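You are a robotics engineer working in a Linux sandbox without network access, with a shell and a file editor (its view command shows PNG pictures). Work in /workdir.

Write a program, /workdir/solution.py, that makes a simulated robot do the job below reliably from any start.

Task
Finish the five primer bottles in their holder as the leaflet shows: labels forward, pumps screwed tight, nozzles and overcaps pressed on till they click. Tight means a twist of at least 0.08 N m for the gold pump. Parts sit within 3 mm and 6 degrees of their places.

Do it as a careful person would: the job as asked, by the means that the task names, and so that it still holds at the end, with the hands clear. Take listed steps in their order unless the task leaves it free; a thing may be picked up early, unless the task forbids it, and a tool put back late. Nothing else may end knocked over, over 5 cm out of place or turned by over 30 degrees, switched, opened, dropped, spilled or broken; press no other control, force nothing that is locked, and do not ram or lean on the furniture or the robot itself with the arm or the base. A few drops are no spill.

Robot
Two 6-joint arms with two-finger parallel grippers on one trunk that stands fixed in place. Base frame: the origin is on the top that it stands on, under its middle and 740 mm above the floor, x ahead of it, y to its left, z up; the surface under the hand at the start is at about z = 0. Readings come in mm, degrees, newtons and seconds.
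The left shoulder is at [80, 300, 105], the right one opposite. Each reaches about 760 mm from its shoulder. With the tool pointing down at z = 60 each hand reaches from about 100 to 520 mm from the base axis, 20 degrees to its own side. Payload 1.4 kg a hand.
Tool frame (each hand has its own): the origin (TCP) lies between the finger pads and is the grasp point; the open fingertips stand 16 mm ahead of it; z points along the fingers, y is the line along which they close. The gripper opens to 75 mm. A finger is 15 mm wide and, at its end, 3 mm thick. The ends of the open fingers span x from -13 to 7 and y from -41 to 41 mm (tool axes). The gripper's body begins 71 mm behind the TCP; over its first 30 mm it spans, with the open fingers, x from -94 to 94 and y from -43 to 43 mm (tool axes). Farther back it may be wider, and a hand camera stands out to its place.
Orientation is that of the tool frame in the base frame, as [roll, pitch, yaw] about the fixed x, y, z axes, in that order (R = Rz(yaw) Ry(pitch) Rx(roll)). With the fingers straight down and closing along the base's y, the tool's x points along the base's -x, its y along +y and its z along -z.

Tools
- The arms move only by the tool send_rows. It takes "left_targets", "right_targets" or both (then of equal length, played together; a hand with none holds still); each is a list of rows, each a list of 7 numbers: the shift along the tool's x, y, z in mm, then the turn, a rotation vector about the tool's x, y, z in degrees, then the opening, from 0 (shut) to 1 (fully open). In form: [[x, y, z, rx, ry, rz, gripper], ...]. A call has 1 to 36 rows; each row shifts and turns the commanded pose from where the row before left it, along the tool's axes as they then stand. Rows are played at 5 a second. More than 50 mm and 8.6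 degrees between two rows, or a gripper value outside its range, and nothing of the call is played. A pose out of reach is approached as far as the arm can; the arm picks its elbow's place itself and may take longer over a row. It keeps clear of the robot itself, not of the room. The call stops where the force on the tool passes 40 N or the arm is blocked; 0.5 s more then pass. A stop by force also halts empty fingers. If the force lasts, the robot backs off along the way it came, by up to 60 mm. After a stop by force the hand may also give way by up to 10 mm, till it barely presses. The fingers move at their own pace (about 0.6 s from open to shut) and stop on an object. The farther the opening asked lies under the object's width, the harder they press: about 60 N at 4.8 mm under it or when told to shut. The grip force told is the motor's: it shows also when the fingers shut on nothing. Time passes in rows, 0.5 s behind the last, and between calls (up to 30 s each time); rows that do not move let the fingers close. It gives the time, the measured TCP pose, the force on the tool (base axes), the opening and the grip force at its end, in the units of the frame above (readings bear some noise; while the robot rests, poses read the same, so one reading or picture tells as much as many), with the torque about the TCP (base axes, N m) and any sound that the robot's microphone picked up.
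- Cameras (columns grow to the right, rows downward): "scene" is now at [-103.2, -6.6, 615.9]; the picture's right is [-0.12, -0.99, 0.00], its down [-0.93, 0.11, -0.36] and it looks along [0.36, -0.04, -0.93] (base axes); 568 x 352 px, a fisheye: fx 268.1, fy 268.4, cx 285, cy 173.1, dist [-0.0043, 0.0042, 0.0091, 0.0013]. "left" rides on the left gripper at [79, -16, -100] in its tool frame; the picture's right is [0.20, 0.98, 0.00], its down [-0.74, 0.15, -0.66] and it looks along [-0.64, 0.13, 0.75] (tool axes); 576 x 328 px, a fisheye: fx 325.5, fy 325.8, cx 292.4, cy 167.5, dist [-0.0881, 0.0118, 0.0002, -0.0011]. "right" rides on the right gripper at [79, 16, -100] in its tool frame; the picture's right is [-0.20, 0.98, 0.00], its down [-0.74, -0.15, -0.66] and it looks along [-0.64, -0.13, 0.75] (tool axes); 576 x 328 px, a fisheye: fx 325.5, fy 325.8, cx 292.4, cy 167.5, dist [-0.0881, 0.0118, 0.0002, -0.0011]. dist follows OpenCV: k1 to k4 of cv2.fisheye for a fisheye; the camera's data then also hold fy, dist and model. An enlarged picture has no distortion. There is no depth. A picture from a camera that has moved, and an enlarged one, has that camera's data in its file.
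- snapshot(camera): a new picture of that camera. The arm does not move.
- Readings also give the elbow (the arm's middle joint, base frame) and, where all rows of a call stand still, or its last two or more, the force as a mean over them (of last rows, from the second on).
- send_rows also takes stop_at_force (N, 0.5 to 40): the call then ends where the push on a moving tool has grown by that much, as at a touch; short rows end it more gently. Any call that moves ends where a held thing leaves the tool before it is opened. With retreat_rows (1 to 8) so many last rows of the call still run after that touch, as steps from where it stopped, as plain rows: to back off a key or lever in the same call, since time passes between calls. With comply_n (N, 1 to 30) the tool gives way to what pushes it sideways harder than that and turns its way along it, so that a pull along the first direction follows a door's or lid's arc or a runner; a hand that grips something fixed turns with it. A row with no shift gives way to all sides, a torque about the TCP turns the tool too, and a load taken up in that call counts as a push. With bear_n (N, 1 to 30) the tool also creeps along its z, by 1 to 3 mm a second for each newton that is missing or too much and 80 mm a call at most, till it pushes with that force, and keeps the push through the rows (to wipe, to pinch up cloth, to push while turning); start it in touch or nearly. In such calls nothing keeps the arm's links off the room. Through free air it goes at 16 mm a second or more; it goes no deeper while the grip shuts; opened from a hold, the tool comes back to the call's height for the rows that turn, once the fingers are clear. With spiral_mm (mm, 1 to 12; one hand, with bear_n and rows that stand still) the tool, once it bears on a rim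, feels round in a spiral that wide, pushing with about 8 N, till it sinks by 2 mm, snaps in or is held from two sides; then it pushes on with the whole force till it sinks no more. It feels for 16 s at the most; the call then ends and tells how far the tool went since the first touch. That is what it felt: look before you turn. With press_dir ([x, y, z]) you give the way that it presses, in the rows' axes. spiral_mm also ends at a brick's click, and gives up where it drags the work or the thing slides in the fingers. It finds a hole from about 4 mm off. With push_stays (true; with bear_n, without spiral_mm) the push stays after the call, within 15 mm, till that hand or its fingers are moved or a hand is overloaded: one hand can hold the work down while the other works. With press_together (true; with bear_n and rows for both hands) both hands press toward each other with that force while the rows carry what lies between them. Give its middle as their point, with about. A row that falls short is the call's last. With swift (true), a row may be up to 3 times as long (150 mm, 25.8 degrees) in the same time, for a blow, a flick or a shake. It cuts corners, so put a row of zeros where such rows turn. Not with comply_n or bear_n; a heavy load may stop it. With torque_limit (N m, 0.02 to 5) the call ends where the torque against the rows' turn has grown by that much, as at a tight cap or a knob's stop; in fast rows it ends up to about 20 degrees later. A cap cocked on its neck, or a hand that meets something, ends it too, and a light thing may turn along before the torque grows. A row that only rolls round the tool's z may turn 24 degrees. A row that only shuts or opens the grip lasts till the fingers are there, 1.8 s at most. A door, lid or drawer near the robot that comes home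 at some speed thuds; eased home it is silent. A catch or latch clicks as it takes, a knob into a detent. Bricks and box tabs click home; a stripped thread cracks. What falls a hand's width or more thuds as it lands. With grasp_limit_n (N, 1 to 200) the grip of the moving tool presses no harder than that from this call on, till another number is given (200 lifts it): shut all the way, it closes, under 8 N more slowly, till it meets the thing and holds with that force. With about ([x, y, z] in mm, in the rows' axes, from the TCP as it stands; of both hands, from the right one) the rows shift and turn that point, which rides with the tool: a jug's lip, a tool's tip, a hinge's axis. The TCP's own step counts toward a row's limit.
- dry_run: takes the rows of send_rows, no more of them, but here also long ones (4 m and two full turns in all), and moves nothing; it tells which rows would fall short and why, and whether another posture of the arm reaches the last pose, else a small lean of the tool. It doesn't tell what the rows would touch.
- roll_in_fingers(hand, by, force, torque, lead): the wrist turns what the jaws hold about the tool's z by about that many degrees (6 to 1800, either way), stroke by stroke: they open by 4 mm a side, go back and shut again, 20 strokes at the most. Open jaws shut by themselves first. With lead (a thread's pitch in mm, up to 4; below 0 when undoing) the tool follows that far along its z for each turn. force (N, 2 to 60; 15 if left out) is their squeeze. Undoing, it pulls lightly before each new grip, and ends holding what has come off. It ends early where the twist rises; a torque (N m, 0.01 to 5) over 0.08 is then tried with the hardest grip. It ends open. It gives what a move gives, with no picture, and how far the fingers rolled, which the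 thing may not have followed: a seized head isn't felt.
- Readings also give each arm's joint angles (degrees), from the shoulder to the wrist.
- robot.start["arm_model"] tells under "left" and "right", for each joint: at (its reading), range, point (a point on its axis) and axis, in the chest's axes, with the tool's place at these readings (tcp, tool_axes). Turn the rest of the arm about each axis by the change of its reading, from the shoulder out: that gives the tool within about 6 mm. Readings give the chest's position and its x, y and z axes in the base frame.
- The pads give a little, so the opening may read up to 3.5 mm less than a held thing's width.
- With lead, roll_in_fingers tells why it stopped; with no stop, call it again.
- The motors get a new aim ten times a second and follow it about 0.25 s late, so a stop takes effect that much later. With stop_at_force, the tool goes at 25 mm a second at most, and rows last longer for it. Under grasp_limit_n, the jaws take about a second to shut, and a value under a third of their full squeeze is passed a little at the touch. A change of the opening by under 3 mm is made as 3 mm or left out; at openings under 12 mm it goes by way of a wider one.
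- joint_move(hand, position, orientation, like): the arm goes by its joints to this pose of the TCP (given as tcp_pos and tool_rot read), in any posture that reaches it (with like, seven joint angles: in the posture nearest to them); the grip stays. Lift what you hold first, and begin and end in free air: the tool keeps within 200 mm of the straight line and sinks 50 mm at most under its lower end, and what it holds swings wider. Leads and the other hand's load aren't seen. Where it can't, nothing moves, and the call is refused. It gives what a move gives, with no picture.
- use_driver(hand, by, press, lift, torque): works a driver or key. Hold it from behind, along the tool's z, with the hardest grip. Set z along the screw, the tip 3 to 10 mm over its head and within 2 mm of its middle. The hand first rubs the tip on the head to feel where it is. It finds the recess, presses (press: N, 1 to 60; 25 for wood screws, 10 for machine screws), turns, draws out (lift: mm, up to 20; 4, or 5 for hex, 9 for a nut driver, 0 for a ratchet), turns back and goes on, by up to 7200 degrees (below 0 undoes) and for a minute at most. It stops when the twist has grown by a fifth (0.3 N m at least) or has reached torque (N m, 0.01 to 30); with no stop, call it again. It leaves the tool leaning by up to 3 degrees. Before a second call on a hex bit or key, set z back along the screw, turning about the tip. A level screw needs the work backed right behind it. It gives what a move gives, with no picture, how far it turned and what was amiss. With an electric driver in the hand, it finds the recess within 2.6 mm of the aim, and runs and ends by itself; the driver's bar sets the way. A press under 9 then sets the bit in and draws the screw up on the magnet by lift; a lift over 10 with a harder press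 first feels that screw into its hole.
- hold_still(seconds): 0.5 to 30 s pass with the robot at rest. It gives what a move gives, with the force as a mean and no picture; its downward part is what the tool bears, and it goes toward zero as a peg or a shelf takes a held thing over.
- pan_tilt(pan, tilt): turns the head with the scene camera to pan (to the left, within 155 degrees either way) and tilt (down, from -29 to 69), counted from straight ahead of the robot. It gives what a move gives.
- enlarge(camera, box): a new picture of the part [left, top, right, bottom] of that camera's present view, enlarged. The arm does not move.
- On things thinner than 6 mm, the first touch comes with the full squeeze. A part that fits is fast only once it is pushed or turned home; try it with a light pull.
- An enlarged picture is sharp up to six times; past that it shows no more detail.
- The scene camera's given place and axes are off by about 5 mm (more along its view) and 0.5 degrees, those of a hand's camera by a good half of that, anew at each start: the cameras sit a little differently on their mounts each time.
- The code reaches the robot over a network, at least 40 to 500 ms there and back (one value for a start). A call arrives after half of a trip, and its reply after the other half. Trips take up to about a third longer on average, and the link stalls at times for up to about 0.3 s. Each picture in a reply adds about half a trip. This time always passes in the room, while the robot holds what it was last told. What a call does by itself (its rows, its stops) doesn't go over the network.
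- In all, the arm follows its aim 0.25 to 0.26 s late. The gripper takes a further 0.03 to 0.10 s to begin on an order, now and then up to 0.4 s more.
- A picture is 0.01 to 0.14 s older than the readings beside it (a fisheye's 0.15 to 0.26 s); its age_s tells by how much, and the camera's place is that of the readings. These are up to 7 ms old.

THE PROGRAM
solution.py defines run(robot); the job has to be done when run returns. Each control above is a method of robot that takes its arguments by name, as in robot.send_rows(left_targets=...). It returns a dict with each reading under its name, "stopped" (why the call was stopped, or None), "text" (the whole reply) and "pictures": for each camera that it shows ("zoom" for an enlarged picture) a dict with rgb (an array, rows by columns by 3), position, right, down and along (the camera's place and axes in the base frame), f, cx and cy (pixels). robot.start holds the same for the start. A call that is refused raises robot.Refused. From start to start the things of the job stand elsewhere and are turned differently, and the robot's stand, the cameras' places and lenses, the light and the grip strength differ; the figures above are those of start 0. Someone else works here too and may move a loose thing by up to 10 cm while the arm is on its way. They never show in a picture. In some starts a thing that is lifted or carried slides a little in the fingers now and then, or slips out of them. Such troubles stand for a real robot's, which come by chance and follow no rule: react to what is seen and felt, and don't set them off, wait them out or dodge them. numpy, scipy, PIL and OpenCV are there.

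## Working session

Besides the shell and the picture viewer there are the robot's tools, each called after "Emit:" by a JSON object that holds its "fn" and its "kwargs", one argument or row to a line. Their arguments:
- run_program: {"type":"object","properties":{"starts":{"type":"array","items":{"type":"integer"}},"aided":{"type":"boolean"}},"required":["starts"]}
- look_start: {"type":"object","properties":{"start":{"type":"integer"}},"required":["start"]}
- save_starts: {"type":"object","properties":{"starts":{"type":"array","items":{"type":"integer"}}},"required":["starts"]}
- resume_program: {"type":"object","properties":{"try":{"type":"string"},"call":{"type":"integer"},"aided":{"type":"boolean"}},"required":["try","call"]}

Start 0 reads:
clock: 0.0
left_tcp_pos: [397.7, 296.4, 110.0]
left_tool_rot: [-179.8, -1.3, -180.0]
left_ft_force: [-0.8, 0.5, -0.2]
left_wrist_torque: [0.03, -0.02, 0.03]
left_gripper_width: 75.0
left_finger_force: 0.1
left_joint angles: [0.4, 25.8, 0.0, 76.5, 78.9, 89.8, 0.4]
left_elbow: [194.9, 299.0, 343.1]
right_tcp_pos: [398.0, -296.4, 118.0]
right_tool_rot: [179.8, -1.9, 180.0]
right_ft_force: [-0.9, 0.3, 0.5]
right_wrist_torque: [0.02, 0.0, 0.0]
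right_gripper_width: 75.0
right_finger_force: 0.1
right_joint angles: [0.4, 26.6, 0.0, 73.7, 81.6, 89.7, 0.4]
right_elbow: [198.0, -298.9, 341.0]
chest position: [0.1, 0.1, 105.0]
chest axes: [[1.0, 0.0, 0.0], [0.0, 1.0, 0.0], [0.0, 0.0, 1.0]]
head pan, tilt: [-6.7, 68.8]
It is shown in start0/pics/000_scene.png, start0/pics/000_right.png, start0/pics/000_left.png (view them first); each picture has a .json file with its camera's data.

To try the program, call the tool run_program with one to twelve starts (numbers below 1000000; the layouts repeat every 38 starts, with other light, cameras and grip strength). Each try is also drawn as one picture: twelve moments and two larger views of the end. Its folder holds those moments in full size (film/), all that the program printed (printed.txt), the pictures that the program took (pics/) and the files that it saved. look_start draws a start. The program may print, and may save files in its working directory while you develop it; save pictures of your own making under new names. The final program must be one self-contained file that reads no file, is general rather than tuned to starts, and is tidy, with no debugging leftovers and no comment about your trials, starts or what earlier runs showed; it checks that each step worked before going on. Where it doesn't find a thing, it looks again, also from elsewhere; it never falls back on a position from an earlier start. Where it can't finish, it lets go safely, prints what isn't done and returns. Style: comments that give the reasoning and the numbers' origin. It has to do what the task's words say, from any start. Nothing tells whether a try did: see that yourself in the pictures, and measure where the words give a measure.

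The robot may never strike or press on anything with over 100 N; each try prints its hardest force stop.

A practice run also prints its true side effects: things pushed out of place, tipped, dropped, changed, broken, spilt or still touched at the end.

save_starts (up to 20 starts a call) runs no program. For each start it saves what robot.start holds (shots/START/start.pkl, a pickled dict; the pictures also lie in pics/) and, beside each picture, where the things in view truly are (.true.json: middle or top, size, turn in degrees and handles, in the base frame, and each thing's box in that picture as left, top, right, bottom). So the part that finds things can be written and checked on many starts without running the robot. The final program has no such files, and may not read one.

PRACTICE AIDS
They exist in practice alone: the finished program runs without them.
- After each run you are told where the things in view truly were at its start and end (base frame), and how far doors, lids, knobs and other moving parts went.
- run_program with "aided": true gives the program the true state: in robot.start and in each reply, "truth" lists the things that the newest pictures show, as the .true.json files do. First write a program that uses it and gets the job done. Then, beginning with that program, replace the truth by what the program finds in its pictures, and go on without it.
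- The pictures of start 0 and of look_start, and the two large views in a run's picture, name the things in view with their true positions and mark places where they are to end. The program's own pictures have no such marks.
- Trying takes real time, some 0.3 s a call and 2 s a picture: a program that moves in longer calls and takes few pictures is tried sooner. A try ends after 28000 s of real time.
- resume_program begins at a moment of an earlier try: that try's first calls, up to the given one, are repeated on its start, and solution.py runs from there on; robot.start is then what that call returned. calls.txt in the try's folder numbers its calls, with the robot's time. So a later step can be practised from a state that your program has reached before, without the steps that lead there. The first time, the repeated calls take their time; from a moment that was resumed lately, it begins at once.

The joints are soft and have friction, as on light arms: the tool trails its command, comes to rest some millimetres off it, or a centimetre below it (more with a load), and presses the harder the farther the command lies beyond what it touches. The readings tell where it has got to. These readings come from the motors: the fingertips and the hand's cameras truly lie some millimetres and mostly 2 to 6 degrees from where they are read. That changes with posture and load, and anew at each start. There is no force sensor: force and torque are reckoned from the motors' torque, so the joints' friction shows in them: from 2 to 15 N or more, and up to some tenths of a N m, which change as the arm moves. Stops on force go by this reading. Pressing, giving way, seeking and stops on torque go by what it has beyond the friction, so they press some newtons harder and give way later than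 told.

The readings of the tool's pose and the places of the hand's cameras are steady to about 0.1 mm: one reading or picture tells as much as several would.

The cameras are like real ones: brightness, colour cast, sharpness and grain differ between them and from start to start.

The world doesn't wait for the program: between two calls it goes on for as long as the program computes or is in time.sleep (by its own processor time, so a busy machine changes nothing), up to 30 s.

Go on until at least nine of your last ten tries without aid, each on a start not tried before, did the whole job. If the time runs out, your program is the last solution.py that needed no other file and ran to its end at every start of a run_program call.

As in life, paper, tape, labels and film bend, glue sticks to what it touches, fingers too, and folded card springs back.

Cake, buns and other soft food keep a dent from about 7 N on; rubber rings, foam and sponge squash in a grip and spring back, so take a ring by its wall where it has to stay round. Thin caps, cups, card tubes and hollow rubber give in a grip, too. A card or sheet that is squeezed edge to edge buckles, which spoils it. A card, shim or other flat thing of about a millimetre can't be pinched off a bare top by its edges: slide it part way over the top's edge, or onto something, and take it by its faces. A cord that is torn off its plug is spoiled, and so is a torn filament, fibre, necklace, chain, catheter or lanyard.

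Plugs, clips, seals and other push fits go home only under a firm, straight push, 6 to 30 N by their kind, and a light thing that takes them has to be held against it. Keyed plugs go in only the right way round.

```bash
cd /workdir; ls -laR . | head -50; cat start0/pics/*.json; nproc; free -g; python3 -V
```

```text
.:
total 16
drwxr-xr-x  4 agent agent 4096 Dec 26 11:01 .
drwxr-xr-x 22 root  root  4096 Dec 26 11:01 ..
drwxr-xr-x  2 agent agent 4096 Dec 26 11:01 pics
drwxr-xr-x  3 agent agent 4096 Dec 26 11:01 start0

./pics:
total 8
drwxr-xr-x 2 agent agent 4096 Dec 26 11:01 .
drwxr-xr-x 4 agent agent 4096 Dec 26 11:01 ..

./start0:
total 12
drwxr-xr-x 3 agent agent 4096 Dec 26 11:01 .
drwxr-xr-x 4 agent agent 4096 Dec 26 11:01 ..
drwxr-xr-x 2 agent agent 4096 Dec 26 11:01 pics

./start0/pics:
total 848
drwxr-xr-x 2 agent agent   4096 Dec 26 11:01 .
drwxr-xr-x 3 agent agent   4096 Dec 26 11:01 ..
-rw-r--r-- 1 agent agent    272 Jan  1  1970 000_left.json
-rw-r--r-- 1 agent agent 263538 Jan  1  1970 000_left.png
-rw-r--r-- 1 agent agent    274 Jan  1  1970 000_right.json
-rw-r--r-- 1 agent agent 265591 Jan  1  1970 000_right.png
-rw-r--r-- 1 agent agent    271 Jan  1  1970 000_scene.json
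-rw-r--r-- 1 agent agent 312725 Jan  1  1970 000_scene.png
{"position": [321.6, 280.7, 212.0], "right": [-0.2036, 0.979, -0.0005], "down": [0.7524, 0.1568, 0.6398], "along": [0.6265, 0.1299, -0.7686], "f": 325.5, "cx": 292.4, "cy": 167.5, "fy": 325.8, "dist": [-0.0881, 0.0118, 0.0002, -0.0011], "model": "fisheye", "age_s": 0.198}{"position": [322.3, -280.7, 220.5], "right": [0.2014, 0.9795, -0.0034], "down": [0.7593, -0.154, 0.6323], "along": [0.6189, -0.1299, -0.7748], "f": 325.5, "cx": 292.4, "cy": 167.5, "fy": 325.8, "dist": [-0.0881, 0.0118, 0.0002, -0.0011], "model": "fisheye", "age_s": 0.172}{"position": [-103.2, -6.6, 615.9], "right": [-0.1168, -0.9932, 0.0], "down": [-0.9257, 0.1088, -0.3624], "along": [0.3599, -0.0423, -0.932], "f": 268.1, "cx": 285.0, "cy": 173.1, "fy": 268.4, "dist": [-0.0043, 0.0042, 0.0091, 0.0013], "model": "fisheye", "age_s": 0.226}2
               total        used        free      shared  buff/cache   available
Mem:               3           0           3           0           0           3
Swap:              0           0           0
Python 3.13.15
```

View /workdir/start0/pics/000_scene.png

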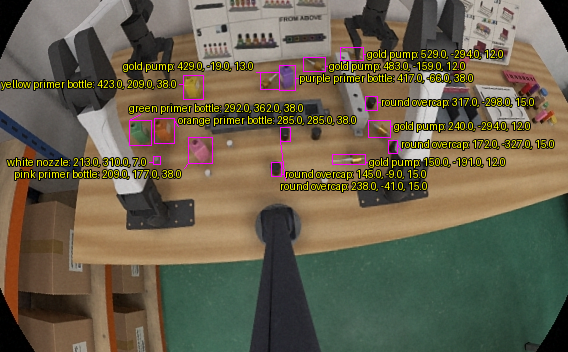

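View /workdir/start0/pics/000_right.png

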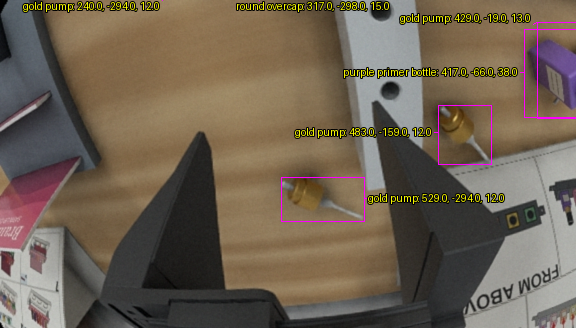

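View /workdir/start0/pics/000_left.png

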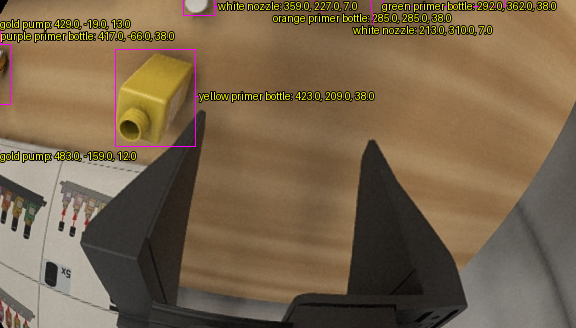

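Emit:
{"fn": "save_starts", "kwargs": {
  "starts": [0,1,2,3,4,5,6,7,8,9,10,11,12,13,14,15,16,17,18,19]
}}

```text
shots/0: start.pkl, pics/000_scene.true.json, pics/000_right.true.json, pics/000_left.true.json
shots/1: start.pkl, pics/000_scene.true.json, pics/000_right.true.json, pics/000_left.true.json
shots/2: start.pkl, pics/000_scene.true.json, pics/000_right.true.json, pics/000_left.true.json
shots/3: start.pkl, pics/000_scene.true.json, pics/000_right.true.json, pics/000_left.true.json
shots/4: start.pkl, pics/000_scene.true.json, pics/000_right.true.json, pics/000_left.true.json
shots/5: start.pkl, pics/000_scene.true.json, pics/000_right.true.json, pics/000_left.true.json
shots/6: start.pkl, pics/000_scene.true.json, pics/000_right.true.json, pics/000_left.true.json
shots/7: start.pkl, pics/000_scene.true.json, pics/000_right.true.json, pics/000_left.true.json
shots/8: start.pkl, pics/000_scene.true.json, pics/000_right.true.json, pics/000_left.true.json
shots/9: start.pkl, pics/000_scene.true.json, pics/000_right.true.json, pics/000_left.true.json
shots/10: start.pkl, pics/000_scene.true.json, pics/000_right.true.json, pics/000_left.true.json
shots/11: start.pkl, pics/000_scene.true.json, pics/000_right.true.json, pics/000_left.true.json
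shots/12: start.pkl, pics/000_scene.true.json, pics/000_right.true.json, pics/000_left.true.json
shots/13: start.pkl, pics/000_scene.true.json, pics/000_right.true.json, pics/000_left.true.json
shots/14: start.pkl, pics/000_scene.true.json, pics/000_right.true.json, pics/000_left.true.json
shots/15: start.pkl, pics/000_scene.true.json, pics/000_right.true.json, pics/000_left.true.json
shots/16: start.pkl, pics/000_scene.true.json, pics/000_right.true.json, pics/000_left.true.json
shots/17: start.pkl, pics/000_scene.true.json, pics/000_right.true.json, pics/000_left.true.json
shots/18: start.pkl, pics/000_scene.true.json, pics/000_right.true.json, pics/000_left.true.json
shots/19: start.pkl, pics/000_scene.true.json, pics/000_right.true.json, pics/000_left.true.json
```

Emit:
{"fn": "look_start", "kwargs": {
  "start": 1
}}

```text
clock: 0.0
left_tcp_pos: [395.1, 296.6, 112.5]
left_tool_rot: [-179.7, -1.8, 180.0]
left_ft_force: [0.1, 0.3, 0.4]
left_wrist_torque: [-0.01, 0.03, 0.0]
left_gripper_width: 74.9
left_finger_force: 0.1
left_joint angles: [0.4, 25.7, 0.0, 76.1, 80.0, 89.7, 0.4]
left_elbow: [195.0, 299.0, 343.0]
right_tcp_pos: [397.6, -296.8, 118.1]
right_tool_rot: [179.8, -2.0, -180.0]
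right_ft_force: [0.0, 0.1, 0.3]
right_wrist_torque: [-0.01, 0.0, -0.01]
right_gripper_width: 74.9
right_finger_force: 0.1
right_joint angles: [0.4, 26.6, 0.0, 73.6, 81.8, 89.8, 0.4]
right_elbow: [198.0, -298.9, 341.1]
chest position: [0.1, -0.1, 104.9]
chest axes: [[1.0, 0.0, 0.0], [0.0, 1.0, 0.0], [0.0, 0.0, 1.0]]
head pan, tilt: [-16.2, 62.0]
pictures: runs/002_start1/pics/000_scene.png, runs/002_start1/pics/000_right.png, runs/002_start1/pics/000_left.png
```

```bash
cd /workdir; cat shots/0/pics/000_scene.true.json; echo; ls shots/0/pics; python3 -c "
import pickle,pprint
d=pickle.load(open('shots/0/start.pkl','rb'))
for k,v in d.items():
    if k=='pictures':
        for c,p in v.items(): print(c,{a:(b if a!='rgb' else b.shape) for a,b in p.items()})
    else: print(k,v)
"; pip list 2>/dev/null; which gcc g++ cc
```

```text
{"time_s": 0.0, "things": [{"name": "green primer bottle", "centre": [292.0, 362.0, 38.0], "size": [34.0, 34.0, 76.0], "yaw": 12.0, "tilt": 0, "foot_top_z": [0.0, 76.0], "box": [129, 120, 151, 145]}, {"name": "yellow primer bottle", "centre": [423.0, 209.0, 38.0], "size": [34.0, 34.0, 76.0], "yaw": 169.0, "tilt": 0, "foot_top_z": [0.0, 76.0], "box": [183, 75, 203, 99]}, {"name": "orange primer bottle", "centre": [285.0, 285.0, 38.0], "size": [34.0, 34.0, 76.0], "yaw": 2.0, "tilt": 0, "foot_top_z": [0.0, 76.0], "box": [154, 118, 174, 143]}, {"name": "pink primer bottle", "centre": [209.0, 177.0, 38.0], "size": [34.0, 34.0, 76.0], "yaw": -145.0, "tilt": 0, "foot_top_z": [0.0, 76.0], "box": [188, 137, 212, 163]}, {"name": "purple primer bottle", "centre": [417.0, -66.0, 38.0], "size": [34.0, 34.0, 76.0], "yaw": 22.0, "tilt": 0, "foot_top_z": [0.0, 76.0], "box": [279, 65, 295, 90]}, {"name": "gold pump", "centre": [429.0, -19.0, 13.0], "size": [25.0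, 25.0, 86.0], "yaw": 13.0, "tilt": 90, "foot_top_z": [0.0, 25.0], "box": [260, 72, 279, 89]}, {"name": "white nozzle", "centre": [213.0, 310.0, 7.0], "size": [16.0, 16.0, 14.0], "yaw": -11.0, "tilt": 0, "foot_top_z": [0.0, 14.0], "box": [153, 156, 160, 164]}, {"name": "round overcap", "centre": [145.0, -9.0, 15.0], "size": [26.0, 26.0, 30.0], "yaw": -153.0, "tilt": 0, "foot_top_z": [0.0, 30.0], "box": [271, 162, 281, 176]}, {"name": "gold pump", "centre": [483.0, -159.0, 12.0], "size": [25.0, 25.0, 86.0], "yaw": 132.0, "tilt": 90, "foot_top_z": [-2.0, 27.0], "box": [303, 57, 325, 71]}, {"name": "round overcap", "centre": [172.0, -327.0, 15.0], "size": [26.0, 26.0, 30.0], "yaw": -60.0, "tilt": 0, "foot_top_z": [0.0, 30.0], "box": [388, 140, 397, 153]}, {"name": "gold pump", "centre": [150.0, -191.0, 12.0], "size": [25.0, 25.0, 86.0], "yaw": 175.0, "tilt": 89, "foot_top_z": [-4.0, 28.0], "box": [332, 154, 365, 164]}, {"name": "round overcap", "centre": [317.0, -298.0, 15.0], "size": [26.0, 26.0, 30.0], "yaw": -124.0, "tilt": 0, "foot_top_z": [0.0, 30.0], "box": [365, 96, 377, 110]}, {"name": "gold pump", "centre": [529.0, -294.0, 12.0], "size": [25.0, 25.0, 86.0], "yaw": -41.0, "tilt": 90, "foot_top_z": [-2.0, 27.0], "box": [340, 47, 363, 60]}, {"name": "round overcap", "centre": [238.0, -41.0, 15.0], "size": [26.0, 26.0, 30.0], "yaw": -56.0, "tilt": 0, "foot_top_z": [0.0, 30.0], "box": [280, 127, 290, 141]}, {"name": "gold pump", "centre": [240.0, -294.0, 12.0], "size": [25.0, 25.0, 86.0], "yaw": -46.0, "tilt": 90, "foot_top_z": [-2.0, 27.0], "box": [368, 120, 390, 137]}, {"name": "white nozzle", "centre": [359.0, 227.0, 7.0], "size": [16.0, 16.0, 14.0], "yaw": -113.0, "tilt": 0, "foot_top_z": [0.0, 14.0]}]}
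000_left.json
000_left.png
000_left.true.json
000_right.json
000_right.png
000_right.true.json
000_scene.json
000_scene.png
000_scene.true.json
stopped None
text clock: 0.0
left_tcp_pos: [397.7, 296.4, 110.0]
left_tool_rot: [-179.8, -1.3, -180.0]
left_ft_force: [-0.8, 0.5, -0.2]
left_wrist_torque: [0.03, -0.02, 0.03]
left_gripper_width: 75.0
left_finger_force: 0.1
left_joint angles: [0.4, 25.8, 0.0, 76.5, 78.9, 89.8, 0.4]
left_elbow: [194.9, 299.0, 343.1]
right_tcp_pos: [398.0, -296.4, 118.0]
right_tool_rot: [179.8, -1.9, 180.0]
right_ft_force: [-0.9, 0.3, 0.5]
right_wrist_torque: [0.02, 0.0, 0.0]
right_gripper_width: 75.0
right_finger_force: 0.1
right_joint angles: [0.4, 26.6, 0.0, 73.7, 81.6, 89.7, 0.4]
right_elbow: [198.0, -298.9, 341.0]
chest position: [0.1, 0.1, 105.0]
chest axes: [[1.0, 0.0, 0.0], [0.0, 1.0, 0.0], [0.0, 0.0, 1.0]]
head pan, tilt: [-6.7, 68.8]
clock 0.0
left_tcp_pos [397.7, 296.4, 110.0]
left_tool_rot [-179.8, -1.3, -180.0]
left_ft_force [-0.8, 0.5, -0.2]
left_wrist_torque [0.03, -0.02, 0.03]
left_gripper_width 75.0
left_finger_force 0.1
left_joint angles [0.4, 25.8, 0.0, 76.5, 78.9, 89.8, 0.4]
left_elbow [194.9, 299.0, 343.1]
right_tcp_pos [398.0, -296.4, 118.0]
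right_tool_rot [179.8, -1.9, 180.0]
right_ft_force [-0.9, 0.3, 0.5]
right_wrist_torque [0.02, 0.0, 0.0]
right_gripper_width 75.0
right_finger_force 0.1
right_joint angles [0.4, 26.6, 0.0, 73.7, 81.6, 89.7, 0.4]
right_elbow [198.0, -298.9, 341.0]
chest position [0.1, 0.1, 105.0]
chest axes [[1.0, 0.0, 0.0], [0.0, 1.0, 0.0], [0.0, 0.0, 1.0]]
head pan, tilt [-6.7, 68.8]
scene {'position': array([-103.2,   -6.6,  615.9]), 'right': array([-0.1168, -0.9932,  0.    ]), 'down': array([-0.9257,  0.1088, -0.3624]), 'along': array([ 0.3599, -0.0423, -0.932 ]), 'f': 268.1, 'cx': 285.0, 'cy': 173.1, 'fy': 268.4, 'dist': array([-0.0043,  0.0042,  0.0091,  0.0013]), 'model': 'fisheye', 'age_s': 0.226, 'rgb': (352, 568, 3)}
right {'position': array([ 322.3, -280.7,  220.5]), 'right': array([ 0.2014,  0.9795, -0.0034]), 'down': array([ 0.7593, -0.154 ,  0.6323]), 'along': array([ 0.6189, -0.1299, -0.7748]), 'f': 325.5, 'cx': 292.4, 'cy': 167.5, 'fy': 325.8, 'dist': array([-0.0881,  0.0118,  0.0002, -0.0011]), 'model': 'fisheye', 'age_s': 0.172, 'rgb': (328, 576, 3)}
left {'position': array([321.6, 280.7, 212. ]), 'right': array([-2.036e-01,  9.790e-01, -5.000e-04]), 'down': array([0.7524, 0.1568, 0.6398]), 'along': array([ 0.6265,  0.1299, -0.7686]), 'f': 325.5, 'cx': 292.4, 'cy': 167.5, 'fy': 325.8, 'dist': array([-0.0881,  0.0118,  0.0002, -0.0011]), 'model': 'fisheye', 'age_s': 0.198, 'rgb': (328, 576, 3)}
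arm_model {'left': {'at': [0.43, 25.77, 0.0, 76.54, 78.95, 89.76, 0.39], 'range': [[-148.0, 173.0], [-88.0, 118.0], [0.0, 0.0], [2.0, 175.0], [-88.0, 88.0], [2.0, 178.0], [-118.0, 118.0]], 'point': [[60.0, 300.0, -40.9], [80.0, 299.8, 0.0], [80.0, 299.8, 0.0], [194.8, 299.0, 237.8], [446.9, 297.0, 244.1], [484.8, 296.8, 169.3], [444.5, 296.9, 134.9]], 'axis': [[0.0, 0.0, -1.0], [0.0076, 1.0, 0.0], [0.0, 0.0, 0.0], [0.0076, 1.0, 0.0], [0.0076, 1.0, 0.0], [0.9997, -0.0076, -0.022], [0.0221, 0.0041, 0.9997]], 'slides': [False, False, False, False, False, False, False], 'tcp': [397.6, 296.4, 4.9], 'tool_axes': [[-0.9998, 0.0007, 0.0221], [0.0007, 1.0, -0.0041], [-0.0221, -0.0041, -0.9997]]}, 'right': {'at': [0.4, 26.58, 0.0, 73.67, 81.61, 89.74, 0.39], 'range': [[-148.0, 173.0], [-88.0, 118.0], [0.0, 0.0], [2.0, 175.0], [-88.0, 88.0], [2.0, 178.0], [-118.0, 118.0]], 'point': [[60.0, -300.0, -40.9], [80.0, -299.8, 0.0], [80.0, -299.8, 0.0], [198.1, -299.0, 236.1], [449.9, -297.2, 251.6], [487.0, -297.0, 176.4], [446.3, -297.1, 142.4]], 'axis': [[0.0, 0.0, 1.0], [-0.0071, 1.0, 0.0], [0.0, 0.0, 0.0], [-0.0071, 1.0, 0.0], [-0.0071, 1.0, 0.0], [-0.9995, -0.0071, 0.0323], [-0.0323, 0.0042, -0.9995]], 'slides': [False, False, False, False, False, False, False], 'tcp': [398.1, -296.6, 12.9], 'tool_axes': [[-0.9995, -0.0002, 0.0323], [-0.0001, 1.0, 0.0042], [-0.0323, 0.0042, -0.9995]]}}which: no gcc in (/usr/local/sbin:/usr/local/bin:/usr/sbin:/usr/bin:/sbin:/bin)
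which: no g++ in (/usr/local/sbin:/usr/local/bin:/usr/sbin:/usr/bin:/sbin:/bin)
which: no cc in (/usr/local/sbin:/usr/local/bin:/usr/sbin:/usr/bin:/sbin:/bin)
```

View /workdir/runs/002_start1/pics/000_scene.png

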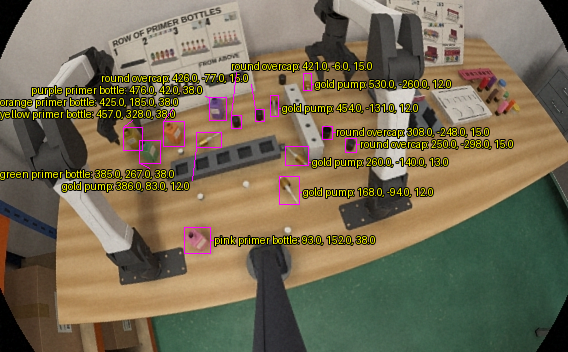

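```bash
cd /workdir; cat > solution.py <<'E'
import numpy as np, cv2
def sv(n,p): cv2.imwrite(n+'.png', p['rgb'][:,:,::-1])
def run(robot):
    r=robot.pan_tilt(pan=0,tilt=45)
    print(r['text'], r.keys(), r['pictures'].keys())
    r=robot.snapshot(camera='scene'); print(r['text']); sv('a0',r['pictures']['scene'])
    for i,b in enumerate([[190,80,370,200],[200,90,290,150],[280,90,370,150],[200,130,290,190],[280,130,370,190],[200,180,380,290],[120,180,300,290],[300,170,480,290]]):
        r=robot.enlarge(camera='scene',box=b); print(r['text']); p=r['pictures']['zoom']; sv('z%d'%i,p); print({a:(b if a!='rgb' else b.shape) for a,b in p.items()})
E
```

```text
(no output)
```

Emit:
{"fn": "run_program", "kwargs": {
  "starts": [0],
  "aided": true
}}

```text
start 0: the program ran to its end; ended at 7 s after 10 calls; force stops 0; side effects: none; picture: runs/003_start0/film.png
truly, at the start (base frame, mm): green primer bottle middle [292.0, 362.0, 38.0], turned 12.0 degrees; yellow primer bottle middle [423.0, 209.0, 38.0], turned 169.0 degrees; orange primer bottle middle [285.0, 285.0, 38.0], turned 2.0 degrees; pink primer bottle middle [209.0, 177.0, 38.0], turned -145.0 degrees; purple primer bottle middle [417.0, -66.0, 38.0], turned 22.0 degrees; gold pump middle [429.0, -19.0, 13.0], turned 13.0 degrees; white nozzle middle [213.0, 310.0, 7.0], turned -11.0 degrees; round overcap middle [145.0, -9.0, 15.0], turned -153.0 degrees; gold pump middle [483.0, -159.0, 12.0], turned 132.0 degrees; round overcap middle [172.0, -327.0, 15.0], turned -60.0 degrees; gold pump middle [150.0, -191.0, 12.0], turned 175.0 degrees; round overcap middle [317.0, -298.0, 15.0], turned -124.0 degrees; gold pump middle [529.0, -294.0, 12.0], turned -41.0 degrees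; round overcap middle [238.0, -41.0, 15.0], turned -56.0 degrees; gold pump middle [240.0, -294.0, 12.0], turned -46.0 degrees; white nozzle middle [359.0, 227.0, 7.0], turned -113.0 degrees
truly, at the end (base frame, mm): green primer bottle middle [292.0, 362.0, 38.0], turned 12.0 degrees; yellow primer bottle middle [423.0, 209.0, 38.0], turned 169.0 degrees; orange primer bottle middle [285.0, 285.0, 38.0], turned 2.0 degrees; pink primer bottle middle [209.0, 177.0, 38.0], turned -145.0 degrees; purple primer bottle middle [417.0, -66.0, 38.0], turned 22.0 degrees; gold pump middle [429.0, -19.0, 13.0], turned 13.0 degrees; white nozzle middle [213.0, 310.0, 7.0], turned -11.0 degrees; round overcap middle [145.0, -9.0, 15.0], turned -153.0 degrees; gold pump middle [483.0, -159.0, 12.0], turned 132.0 degrees; round overcap middle [172.0, -327.0, 15.0], turned -60.0 degrees; gold pump middle [150.0, -191.0, 12.0], turned 175.0 degrees; white nozzle middle [104.0, -122.0, 7.0], turned -68.0 degrees; round overcap middle [317.0, -298.0, 15.0], turned -124.0 degrees; gold pump middle [529.0, -294.0, 12.0], turned -41.0 degrees; white nozzle middle [155.0, 161.0, 7.0], turned 89.0 degrees; round overcap middle [238.0, -41.0, 15.0], turned -56.0 degrees
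': array([-7.083e-01, -2.000e-04, -7.059e-01]), 'along': array([ 7.059e-01,  2.000e-04, -7.083e-01]), 'f': 778.6, 'cx': 300.9, 'cy': 390.4, 'age_s': 0.23, 'rgb': (568, 568, 3)}
5.90 times; it has an f, cx and cy of its own
{'position': array([-7.620e+01,  1.000e-01,  6.454e+02]), 'right': array([ 2.e-04, -1.e+00,  0.e+00]), 'down': array([-7.083e-01, -2.000e-04, -7.059e-01]), 'along': array([ 7.059e-01,  2.000e-04, -7.083e-01]), 'f': 1582.1, 'cx': 537.5, 'cy': 614.4, 'age_s': 0.232, 'rgb': (568, 568, 3)}
5.90 times; it has an f, cx and cy of its own
{'position': array([-7.620e+01,  1.000e-01,  6.454e+02]), 'right': array([ 2.e-04, -1.e+00,  0.e+00]), 'down': array([-7.083e-01, -2.000e-04, -7.059e-01]), 'along': array([ 7.059e-01,  2.000e-04, -7.083e-01]), 'f': 1582.1, 'cx': 30.1, 'cy': 614.4, 'age_s': 0.221, 'rgb': (568, 568, 3)}
6.05 times; it has an f, cx and cy of its own
{'position': array([-7.620e+01,  1.000e-01,  6.454e+02]), 'right': array([ 2.e-04, -1.e+00,  0.e+00]), 'down': array([-7.083e-01, -2.000e-04, -7.059e-01]), 'along': array([ 7.059e-01,  2.000e-04, -7.083e-01]), 'f': 1623.2, 'cx': 537.5, 'cy': 367.4, 'age_s': 0.236, 'rgb': (568, 568, 3)}
6.05 times; it has an f, cx and cy of its own
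{'position': array([-7.620e+01,  1.000e-01,  6.454e+02]), 'right': array([ 2.e-04, -1.e+00,  0.e+00]), 'down': array([-7.083e-01, -2.000e-04, -7.059e-01]), 'along': array([ 7.059e-01,  2.000e-04, -7.083e-01]), 'f': 1623.2, 'cx': 30.1, 'cy': 367.4, 'age_s': 0.241, 'rgb': (568, 568, 3)}
2.83 times; it has an f, cx and cy of its own
{'position': array([-7.620e+01,  1.000e-01,  6.454e+02]), 'right': array([ 2.e-04, -1.e+00,  0.e+00]), 'down': array([-7.083e-01, -2.000e-04, -7.059e-01]), 'along': array([ 7.059e-01,  2.000e-04, -7.083e-01]), 'f': 758.2, 'cx': 266.6, 'cy': 88.9, 'age_s': 0.23, 'rgb': (568, 568, 3)}
2.57 times; it has an f, cx and cy of its own
{'position': array([-7.620e+01,  1.000e-01,  6.454e+02]), 'right': array([ 2.e-04, -1.e+00,  0.e+00]), 'down': array([-7.083e-01, -2.000e-04, -7.059e-01]), 'along': array([ 7.059e-01,  2.000e-04, -7.083e-01]), 'f': 687.9, 'cx': 526.7, 'cy': 88.6, 'age_s': 0.238, 'rgb': (568, 568, 3)}
2.32 times; it has an f, cx and cy of its own
{'position': array([-7.620e+01,  1.000e-01,  6.454e+02]), 'right': array([ 2.e-04, -1.e+00,  0.e+00]), 'down': array([-7.083e-01, -2.000e-04, -7.059e-01]), 'along': array([ 7.059e-01,  2.000e-04, -7.083e-01]), 'f': 622.9, 'cx': -35.0, 'cy': 107.8, 'age_s': 0.247, 'rgb': (568, 568, 3)}
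```

```bash
cd /workdir; ls -R runs/003_start0; head -c 2500 runs/003_start0/printed.txt; cat runs/003_start0/calls.txt
```

```text
runs/003_start0:
a0.png
calls.txt
film
film.png
pics
printed.txt
solution.py
z0.png
z1.png
z2.png
z3.png
z4.png
z5.png
z6.png
z7.png

runs/003_start0/film:
00_0s.png
01_0s.png
02_0s.png
03_2s.png
04_2s.png
05_2s.png
06_2s.png
07_2s.png
08_2s.png
09_7s.png
10_7s.png
11_7s.png

runs/003_start0/pics:
000_left.json
000_left.png
000_right.json
000_right.png
000_scene.json
000_scene.png
002_scene.json
002_scene.png
003_zoom.json
003_zoom.png
004_zoom.json
004_zoom.png
005_zoom.json
005_zoom.png
006_zoom.json
006_zoom.png
007_zoom.json
007_zoom.png
008_zoom.json
008_zoom.png
009_zoom.json
009_zoom.png
010_zoom.json
010_zoom.png
clock: 1.5
left_tcp_pos: [397.8, 296.2, 109.9]
left_tool_rot: [-179.8, -1.3, 179.9]
left_ft_force: [1.3, 0.3, -0.2]
left_wrist_torque: [0.0, -0.02, 0.0]
left_gripper_width: 75.0
left_finger_force: 0.1
left_joint angles: [0.5, 25.8, 0.0, 76.5, 78.9, 89.7, 0.4]
left_elbow: [194.9, 299.0, 343.1]
right_tcp_pos: [398.1, -296.1, 117.9]
right_tool_rot: [179.7, -1.8, 180.0]
right_ft_force: [-0.1, 0.3, 0.5]
right_wrist_torque: [0.0, -0.04, 0.04]
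right_gripper_width: 75.0
right_finger_force: 0.1
right_joint angles: [0.4, 26.6, 0.0, 73.7, 81.6, 89.7, 0.4]
right_elbow: [198.0, -298.9, 341.0]
chest position: [0.1, 0.1, 105.0]
chest axes: [[1.0, 0.0, 0.0], [0.0, 1.0, 0.0], [0.0, 0.0, 1.0]]
head pan, tilt: [0.0, 45.1] dict_keys(['stopped', 'text', 'clock', 'left_tcp_pos', 'left_tool_rot', 'left_ft_force', 'left_wrist_torque', 'left_gripper_width', 'left_finger_force', 'left_joint angles', 'left_elbow', 'right_tcp_pos', 'right_tool_rot', 'right_ft_force', 'right_wrist_torque', 'right_gripper_width', 'right_finger_force', 'right_joint angles', 'right_elbow', 'chest position', 'chest axes', 'head pan, tilt', 'truth', 'pictures']) dict_keys([])
taken
2.90 times; it has an f, cx and cy of its own
{'position': array([-7.620e+01,  1.000e-01,  6.454e+02]), 'right': array([ 2.e-04, -1.e+00,  0.e+00]), 'down': array([-7.083e-01, -2.000e-04, -7.059e-01]), 'along': array([ 7.059e-01,  2.000e-04, -7.083e-01]), 'f': 778.6, 'cx': 300.9, 'cy': 390.4, 'age_s': 0.23, 'rgb': (568, 568, 3)}
5.90 times; it has an f, cx and cy of its own
{'position': array([-7.620e+01,  1.000e-01,  6.454e+02]), 'right': array([ 2.e-04, -1.e+00,  0.e+00]), 'down': array([-7.083e-01, -2.000e-04, -7.059e-01]), 'along': array([ 7.059e-01,  2.000e-04, -7.083e-01]), 'f': 1582.1, 'cx': 537.5, 'cy': 614.4, 'age_s': 0.232, 'rgb': (568, 568, 3)}
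5.90 times; it has an f, cx and cy of its own
{'position': array([-7.620e+01,  1.000e-01,  6.454e+02]), 'right': array([ 2.e-04, -1.e+00,  0.e+00]), 'down': array([-7.083e-01, -2.000e-04, -7.059e-01]), 'along': array([ 7.059e-01,  2.000e-04, -7.083e-01]), 'f': 1582.1, 'cx': 30.1, 'cy': 614.4, 'age_s': 0.221, 'rgb': (568, 568, 3)}
6.05 times; it has an f, cx and cy of its own
{'position': array([-7.620e+01,  1.000e-01,  6.454e+02]), 'right': array([ 2.e-04, -1.e+00,  0.e+00]), 'down': array([-7.083e-01, -2.000e-04, -7.059e-01]), 'along': array([ 7.059e-01,  2.000e-04, -7.083e-01]), 'f': 1623.2, 'cx': 537.5, 'cy': 367.4, 'age_s': 0.236, 'rgb': (568, 568, 3)}
6.05 times; it has an1 1.5 s pan_tilt
2 1.9 s snapshot
3 2.5 s enlarge
4 3.1 s enlarge
5 3.7 s enlarge
6 4.3 s enlarge
7 5.0 s enlarge
8 5.5 s enlarge
9 6.2 s enlarge
10 6.8 s enlarge
```

View /workdir/runs/003_start0/film.png

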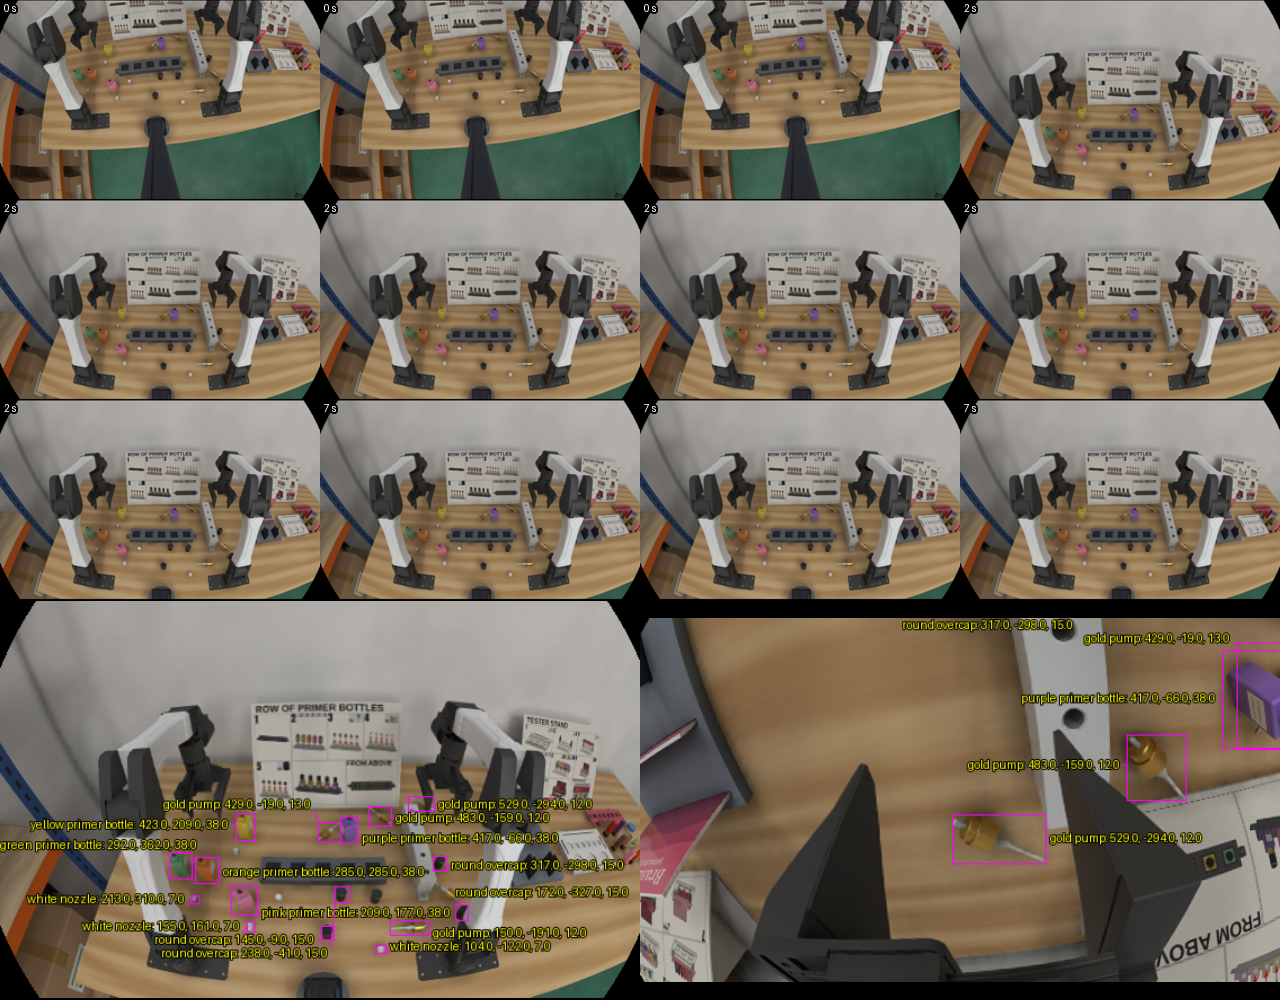

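```bash
cd /workdir/runs/003_start0; python3 -c "
import cv2,numpy as np
a=[cv2.imread('z%d.png'%i) for i in range(8)]
cv2.imwrite('/workdir/pics/l1.png',np.vstack([np.hstack(a[1:3]),np.hstack(a[3:5])]))
cv2.imwrite('/workdir/pics/l2.png',np.vstack([np.hstack([a[0],a[5]]),np.hstack(a[6:8])]))
"
```

```text
(no output)
```

View /workdir/pics/l1.png

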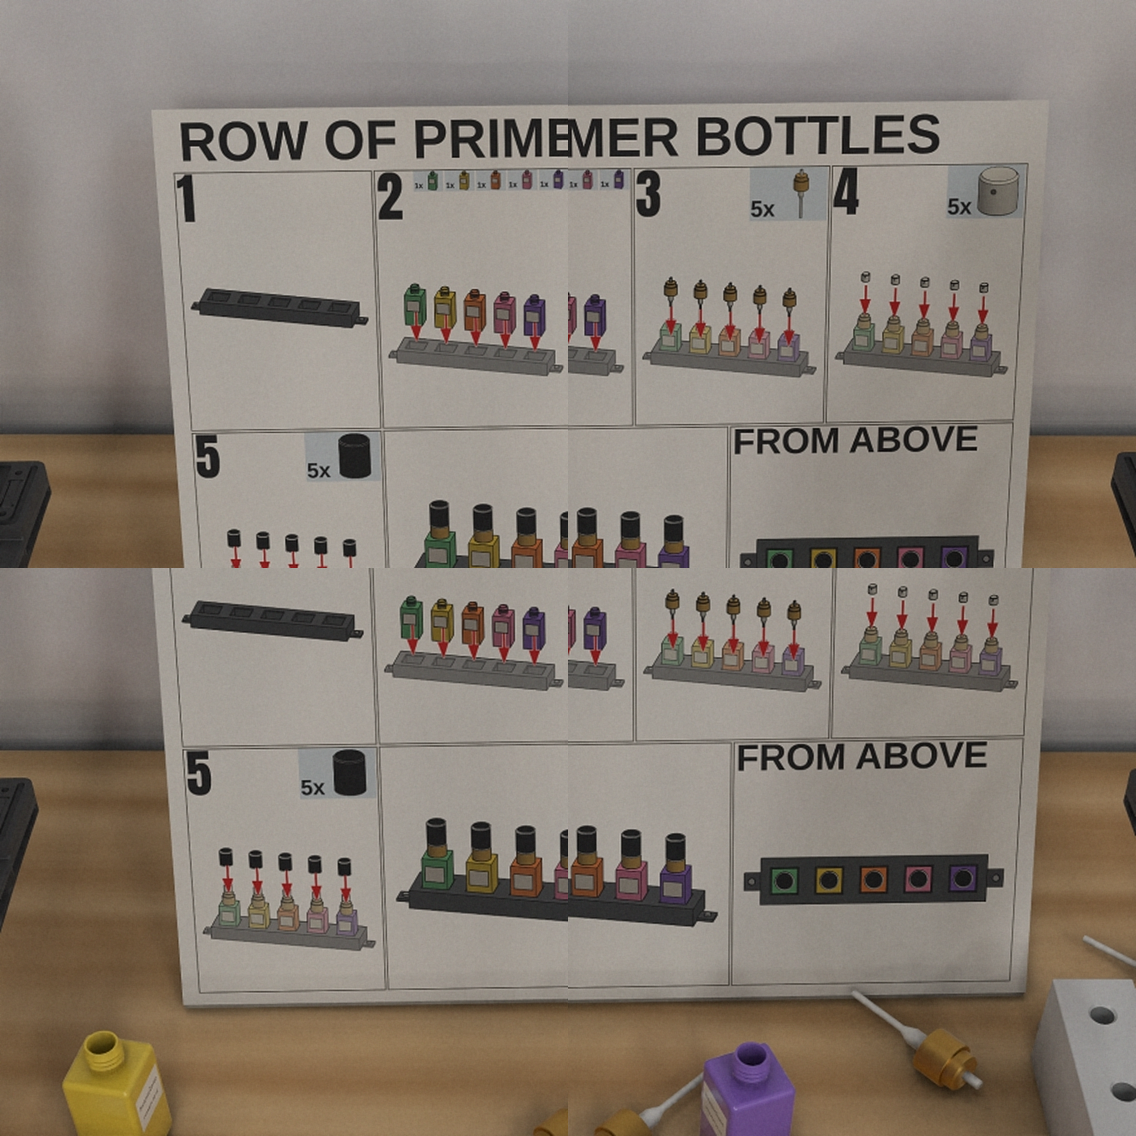

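View /workdir/pics/l2.png

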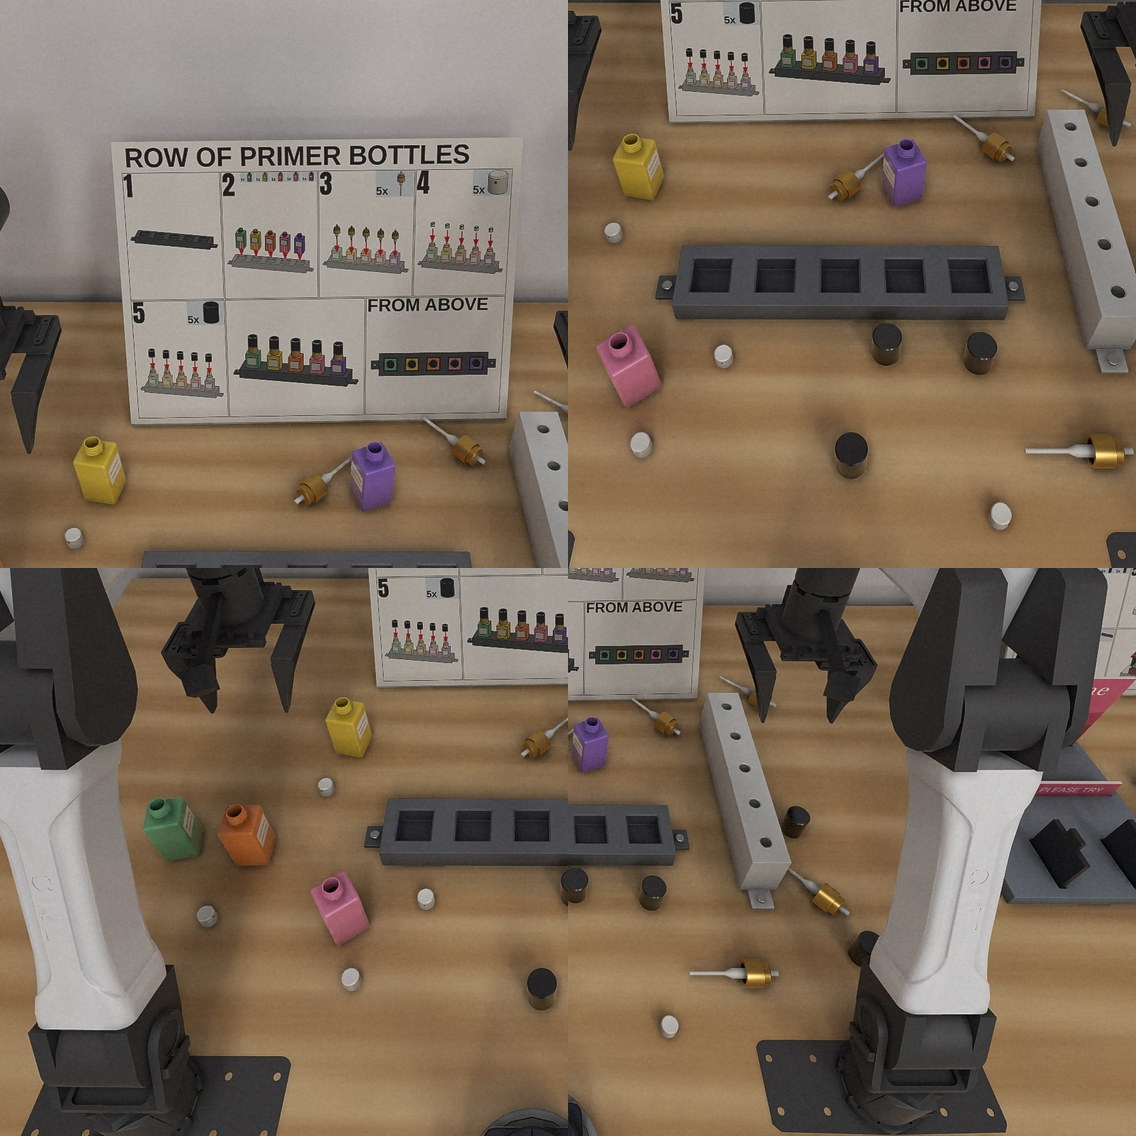

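```bash
cd /workdir; python3 -c "
import cv2,numpy as np,pickle
ims=[]
for s in range(20):
    d=pickle.load(open('shots/%d/start.pkl'%s,'rb'))
    im=d['pictures']['scene']['rgb'][:,:,::-1].copy()
    cv2.putText(im,str(s),(10,30),0,1,(0,255,255),2)
    ims.append(im)
    print(s,d['head pan, tilt'],d['left_tcp_pos'],d['right_tcp_pos'],d['chest position'],d['pictures']['scene']['position'],d['pictures']['scene']['rgb'].shape,d['pictures']['scene']['f'],d['pictures']['left']['rgb'].shape,d['pictures']['left']['f'],d['pictures']['left']['dist'])
for k in range(2):
    a=ims[k*10:k*10+10]+[ims[0]*0]*2
    cv2.imwrite('pics/m%d.png'%k,np.vstack([np.hstack(a[i*3:i*3+3]) for i in range(4)]))
"
```

```text
0 [-6.7, 68.8] [397.7, 296.4, 110.0] [398.0, -296.4, 118.0] [0.1, 0.1, 105.0] [-103.2   -6.6  615.9] (352, 568, 3) 268.1 (328, 576, 3) 325.5 [-0.0881  0.0118  0.0002 -0.0011]
1 [-16.2, 62.0] [395.1, 296.6, 112.5] [397.6, -296.8, 118.1] [0.1, -0.1, 104.9] [-96.7 -18.3 623.1] (352, 568, 3) 268.1 (328, 576, 3) 325.5 [-0.0881  0.0118  0.0002 -0.0011]
2 [-17.6, 60.5] [395.8, 296.9, 109.8] [397.6, -296.6, 117.8] [0.0, 0.0, 105.0] [-95.5 -20.5 624.8] (352, 568, 3) 268.1 (328, 576, 3) 325.5 [-0.0881  0.0118  0.0002 -0.0011]
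3 [-1.3, 49.1] [395.4, 296.5, 114.6] [396.1, -296.9, 123.0] [0.1, -0.0, 105.2] [-79.9  -1.8 639.7] (352, 568, 3) 268.1 (328, 576, 3) 325.5 [-0.0881  0.0118  0.0002 -0.0011]
4 [20.5, 45.2] [396.6, 297.0, 112.2] [396.0, -296.8, 120.5] [-0.0, -0.0, 105.1] [-81.6  29.2 645.3] (352, 568, 3) 268.1 (328, 576, 3) 325.5 [-0.0881  0.0118  0.0002 -0.0011]
5 [-8.1, 44.6] [397.6, 296.7, 109.5] [397.3, -297.1, 117.6] [0.0, -0.1, 104.9] [-76.6 -11.8 646.1] (352, 568, 3) 268.1 (328, 576, 3) 325.5 [-0.0881  0.0118  0.0002 -0.0011]
6 [-3.5, 67.9] [394.2, 296.5, 111.5] [398.1, -296.9, 118.1] [0.1, -0.0, 104.9] [-101.7   -3.6  616.7] (352, 568, 3) 268.1 (328, 576, 3) 325.5 [-0.0881  0.0118  0.0002 -0.0011]
7 [-6.1, 68.8] [398.6, 296.6, 115.4] [397.3, -296.5, 117.8] [-0.0, -0.0, 105.0] [-103.1   -6.   615.9] (352, 568, 3) 268.1 (328, 576, 3) 325.5 [-0.0881  0.0118  0.0002 -0.0011]
8 [-8.5, 68.8] [397.5, 296.4, 114.2] [395.5, -296.8, 123.0] [0.0, -0.1, 105.0] [-103.4   -8.5  615.9] (352, 568, 3) 268.1 (328, 576, 3) 325.5 [-0.0881  0.0118  0.0002 -0.0011]
9 [3.7, 61.3] [396.7, 296.8, 110.9] [396.5, -296.9, 119.8] [-0.0, 0.1, 104.8] [-93.2   4.3 624. ] (352, 568, 3) 268.1 (328, 576, 3) 325.5 [-0.0881  0.0118  0.0002 -0.0011]
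10 [8.1, 55.9] [397.8, 296.7, 109.5] [397.1, -297.2, 118.0] [0.1, -0.0, 104.9] [-87.6  10.3 630.6] (352, 568, 3) 268.1 (328, 576, 3) 325.5 [-0.0881  0.0118  0.0002 -0.0011]
11 [41.7, 63.9] [393.3, 296.4, 117.0] [396.7, -297.1, 123.0] [0.0, 0.1, 105.0] [-112.5   42.3  621. ] (352, 568, 3) 268.1 (328, 576, 3) 325.5 [-0.0881  0.0118  0.0002 -0.0011]
12 [-7.4, 53.1] [395.0, 296.7, 113.6] [395.3, -296.4, 119.4] [-0.0, 0.1, 105.2] [-84.5  -9.8 634.2] (352, 568, 3) 268.1 (328, 576, 3) 325.5 [-0.0881  0.0118  0.0002 -0.0011]
13 [12.9, 39.0] [397.9, 296.9, 110.0] [397.9, -296.4, 118.2] [0.1, 0.1, 105.0] [-73.8  19.8 654.6] (352, 568, 3) 268.1 (328, 576, 3) 325.5 [-0.0881  0.0118  0.0002 -0.0011]
14 [-28.3, 55.2] [392.9, 297.0, 111.3] [397.0, -296.4, 119.0] [-0.0, 0.1, 104.9] [-94.9 -35.1 631.5] (352, 568, 3) 268.1 (328, 576, 3) 325.5 [-0.0881  0.0118  0.0002 -0.0011]
15 [-23.3, 65.5] [397.8, 296.5, 110.2] [396.5, -296.9, 119.1] [-0.0, 0.2, 104.8] [-103.5  -24.3  619.2] (352, 568, 3) 268.1 (328, 576, 3) 325.5 [-0.0881  0.0118  0.0002 -0.0011]
16 [22.6, 58.8] [397.6, 296.5, 114.4] [396.4, -297.4, 122.3] [0.1, -0.1, 105.0] [-95.5  26.9 627. ] (352, 568, 3) 268.1 (328, 576, 3) 325.5 [-0.0881  0.0118  0.0002 -0.0011]
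17 [29.1, 68.8] [398.0, 296.0, 118.0] [398.0, -296.5, 127.2] [0.0, -0.0, 104.8] [-110.    27.8  615.9] (352, 568, 3) 268.1 (328, 576, 3) 325.5 [-0.0881  0.0118  0.0002 -0.0011]
18 [-20.6, 68.8] [396.8, 296.7, 109.5] [397.4, -296.9, 117.8] [-0.1, -0.0, 105.1] [-106.5  -20.2  615.8] (352, 568, 3) 268.1 (328, 576, 3) 325.5 [-0.0881  0.0118  0.0002 -0.0011]
19 [9.4, 49.4] [396.9, 296.4, 110.2] [397.2, -296.7, 118.4] [-0.1, -0.1, 105.0] [-81.1  13.1 639.3] (352, 568, 3) 268.1 (328, 576, 3) 325.5 [-0.0881  0.0118  0.0002 -0.0011]
```

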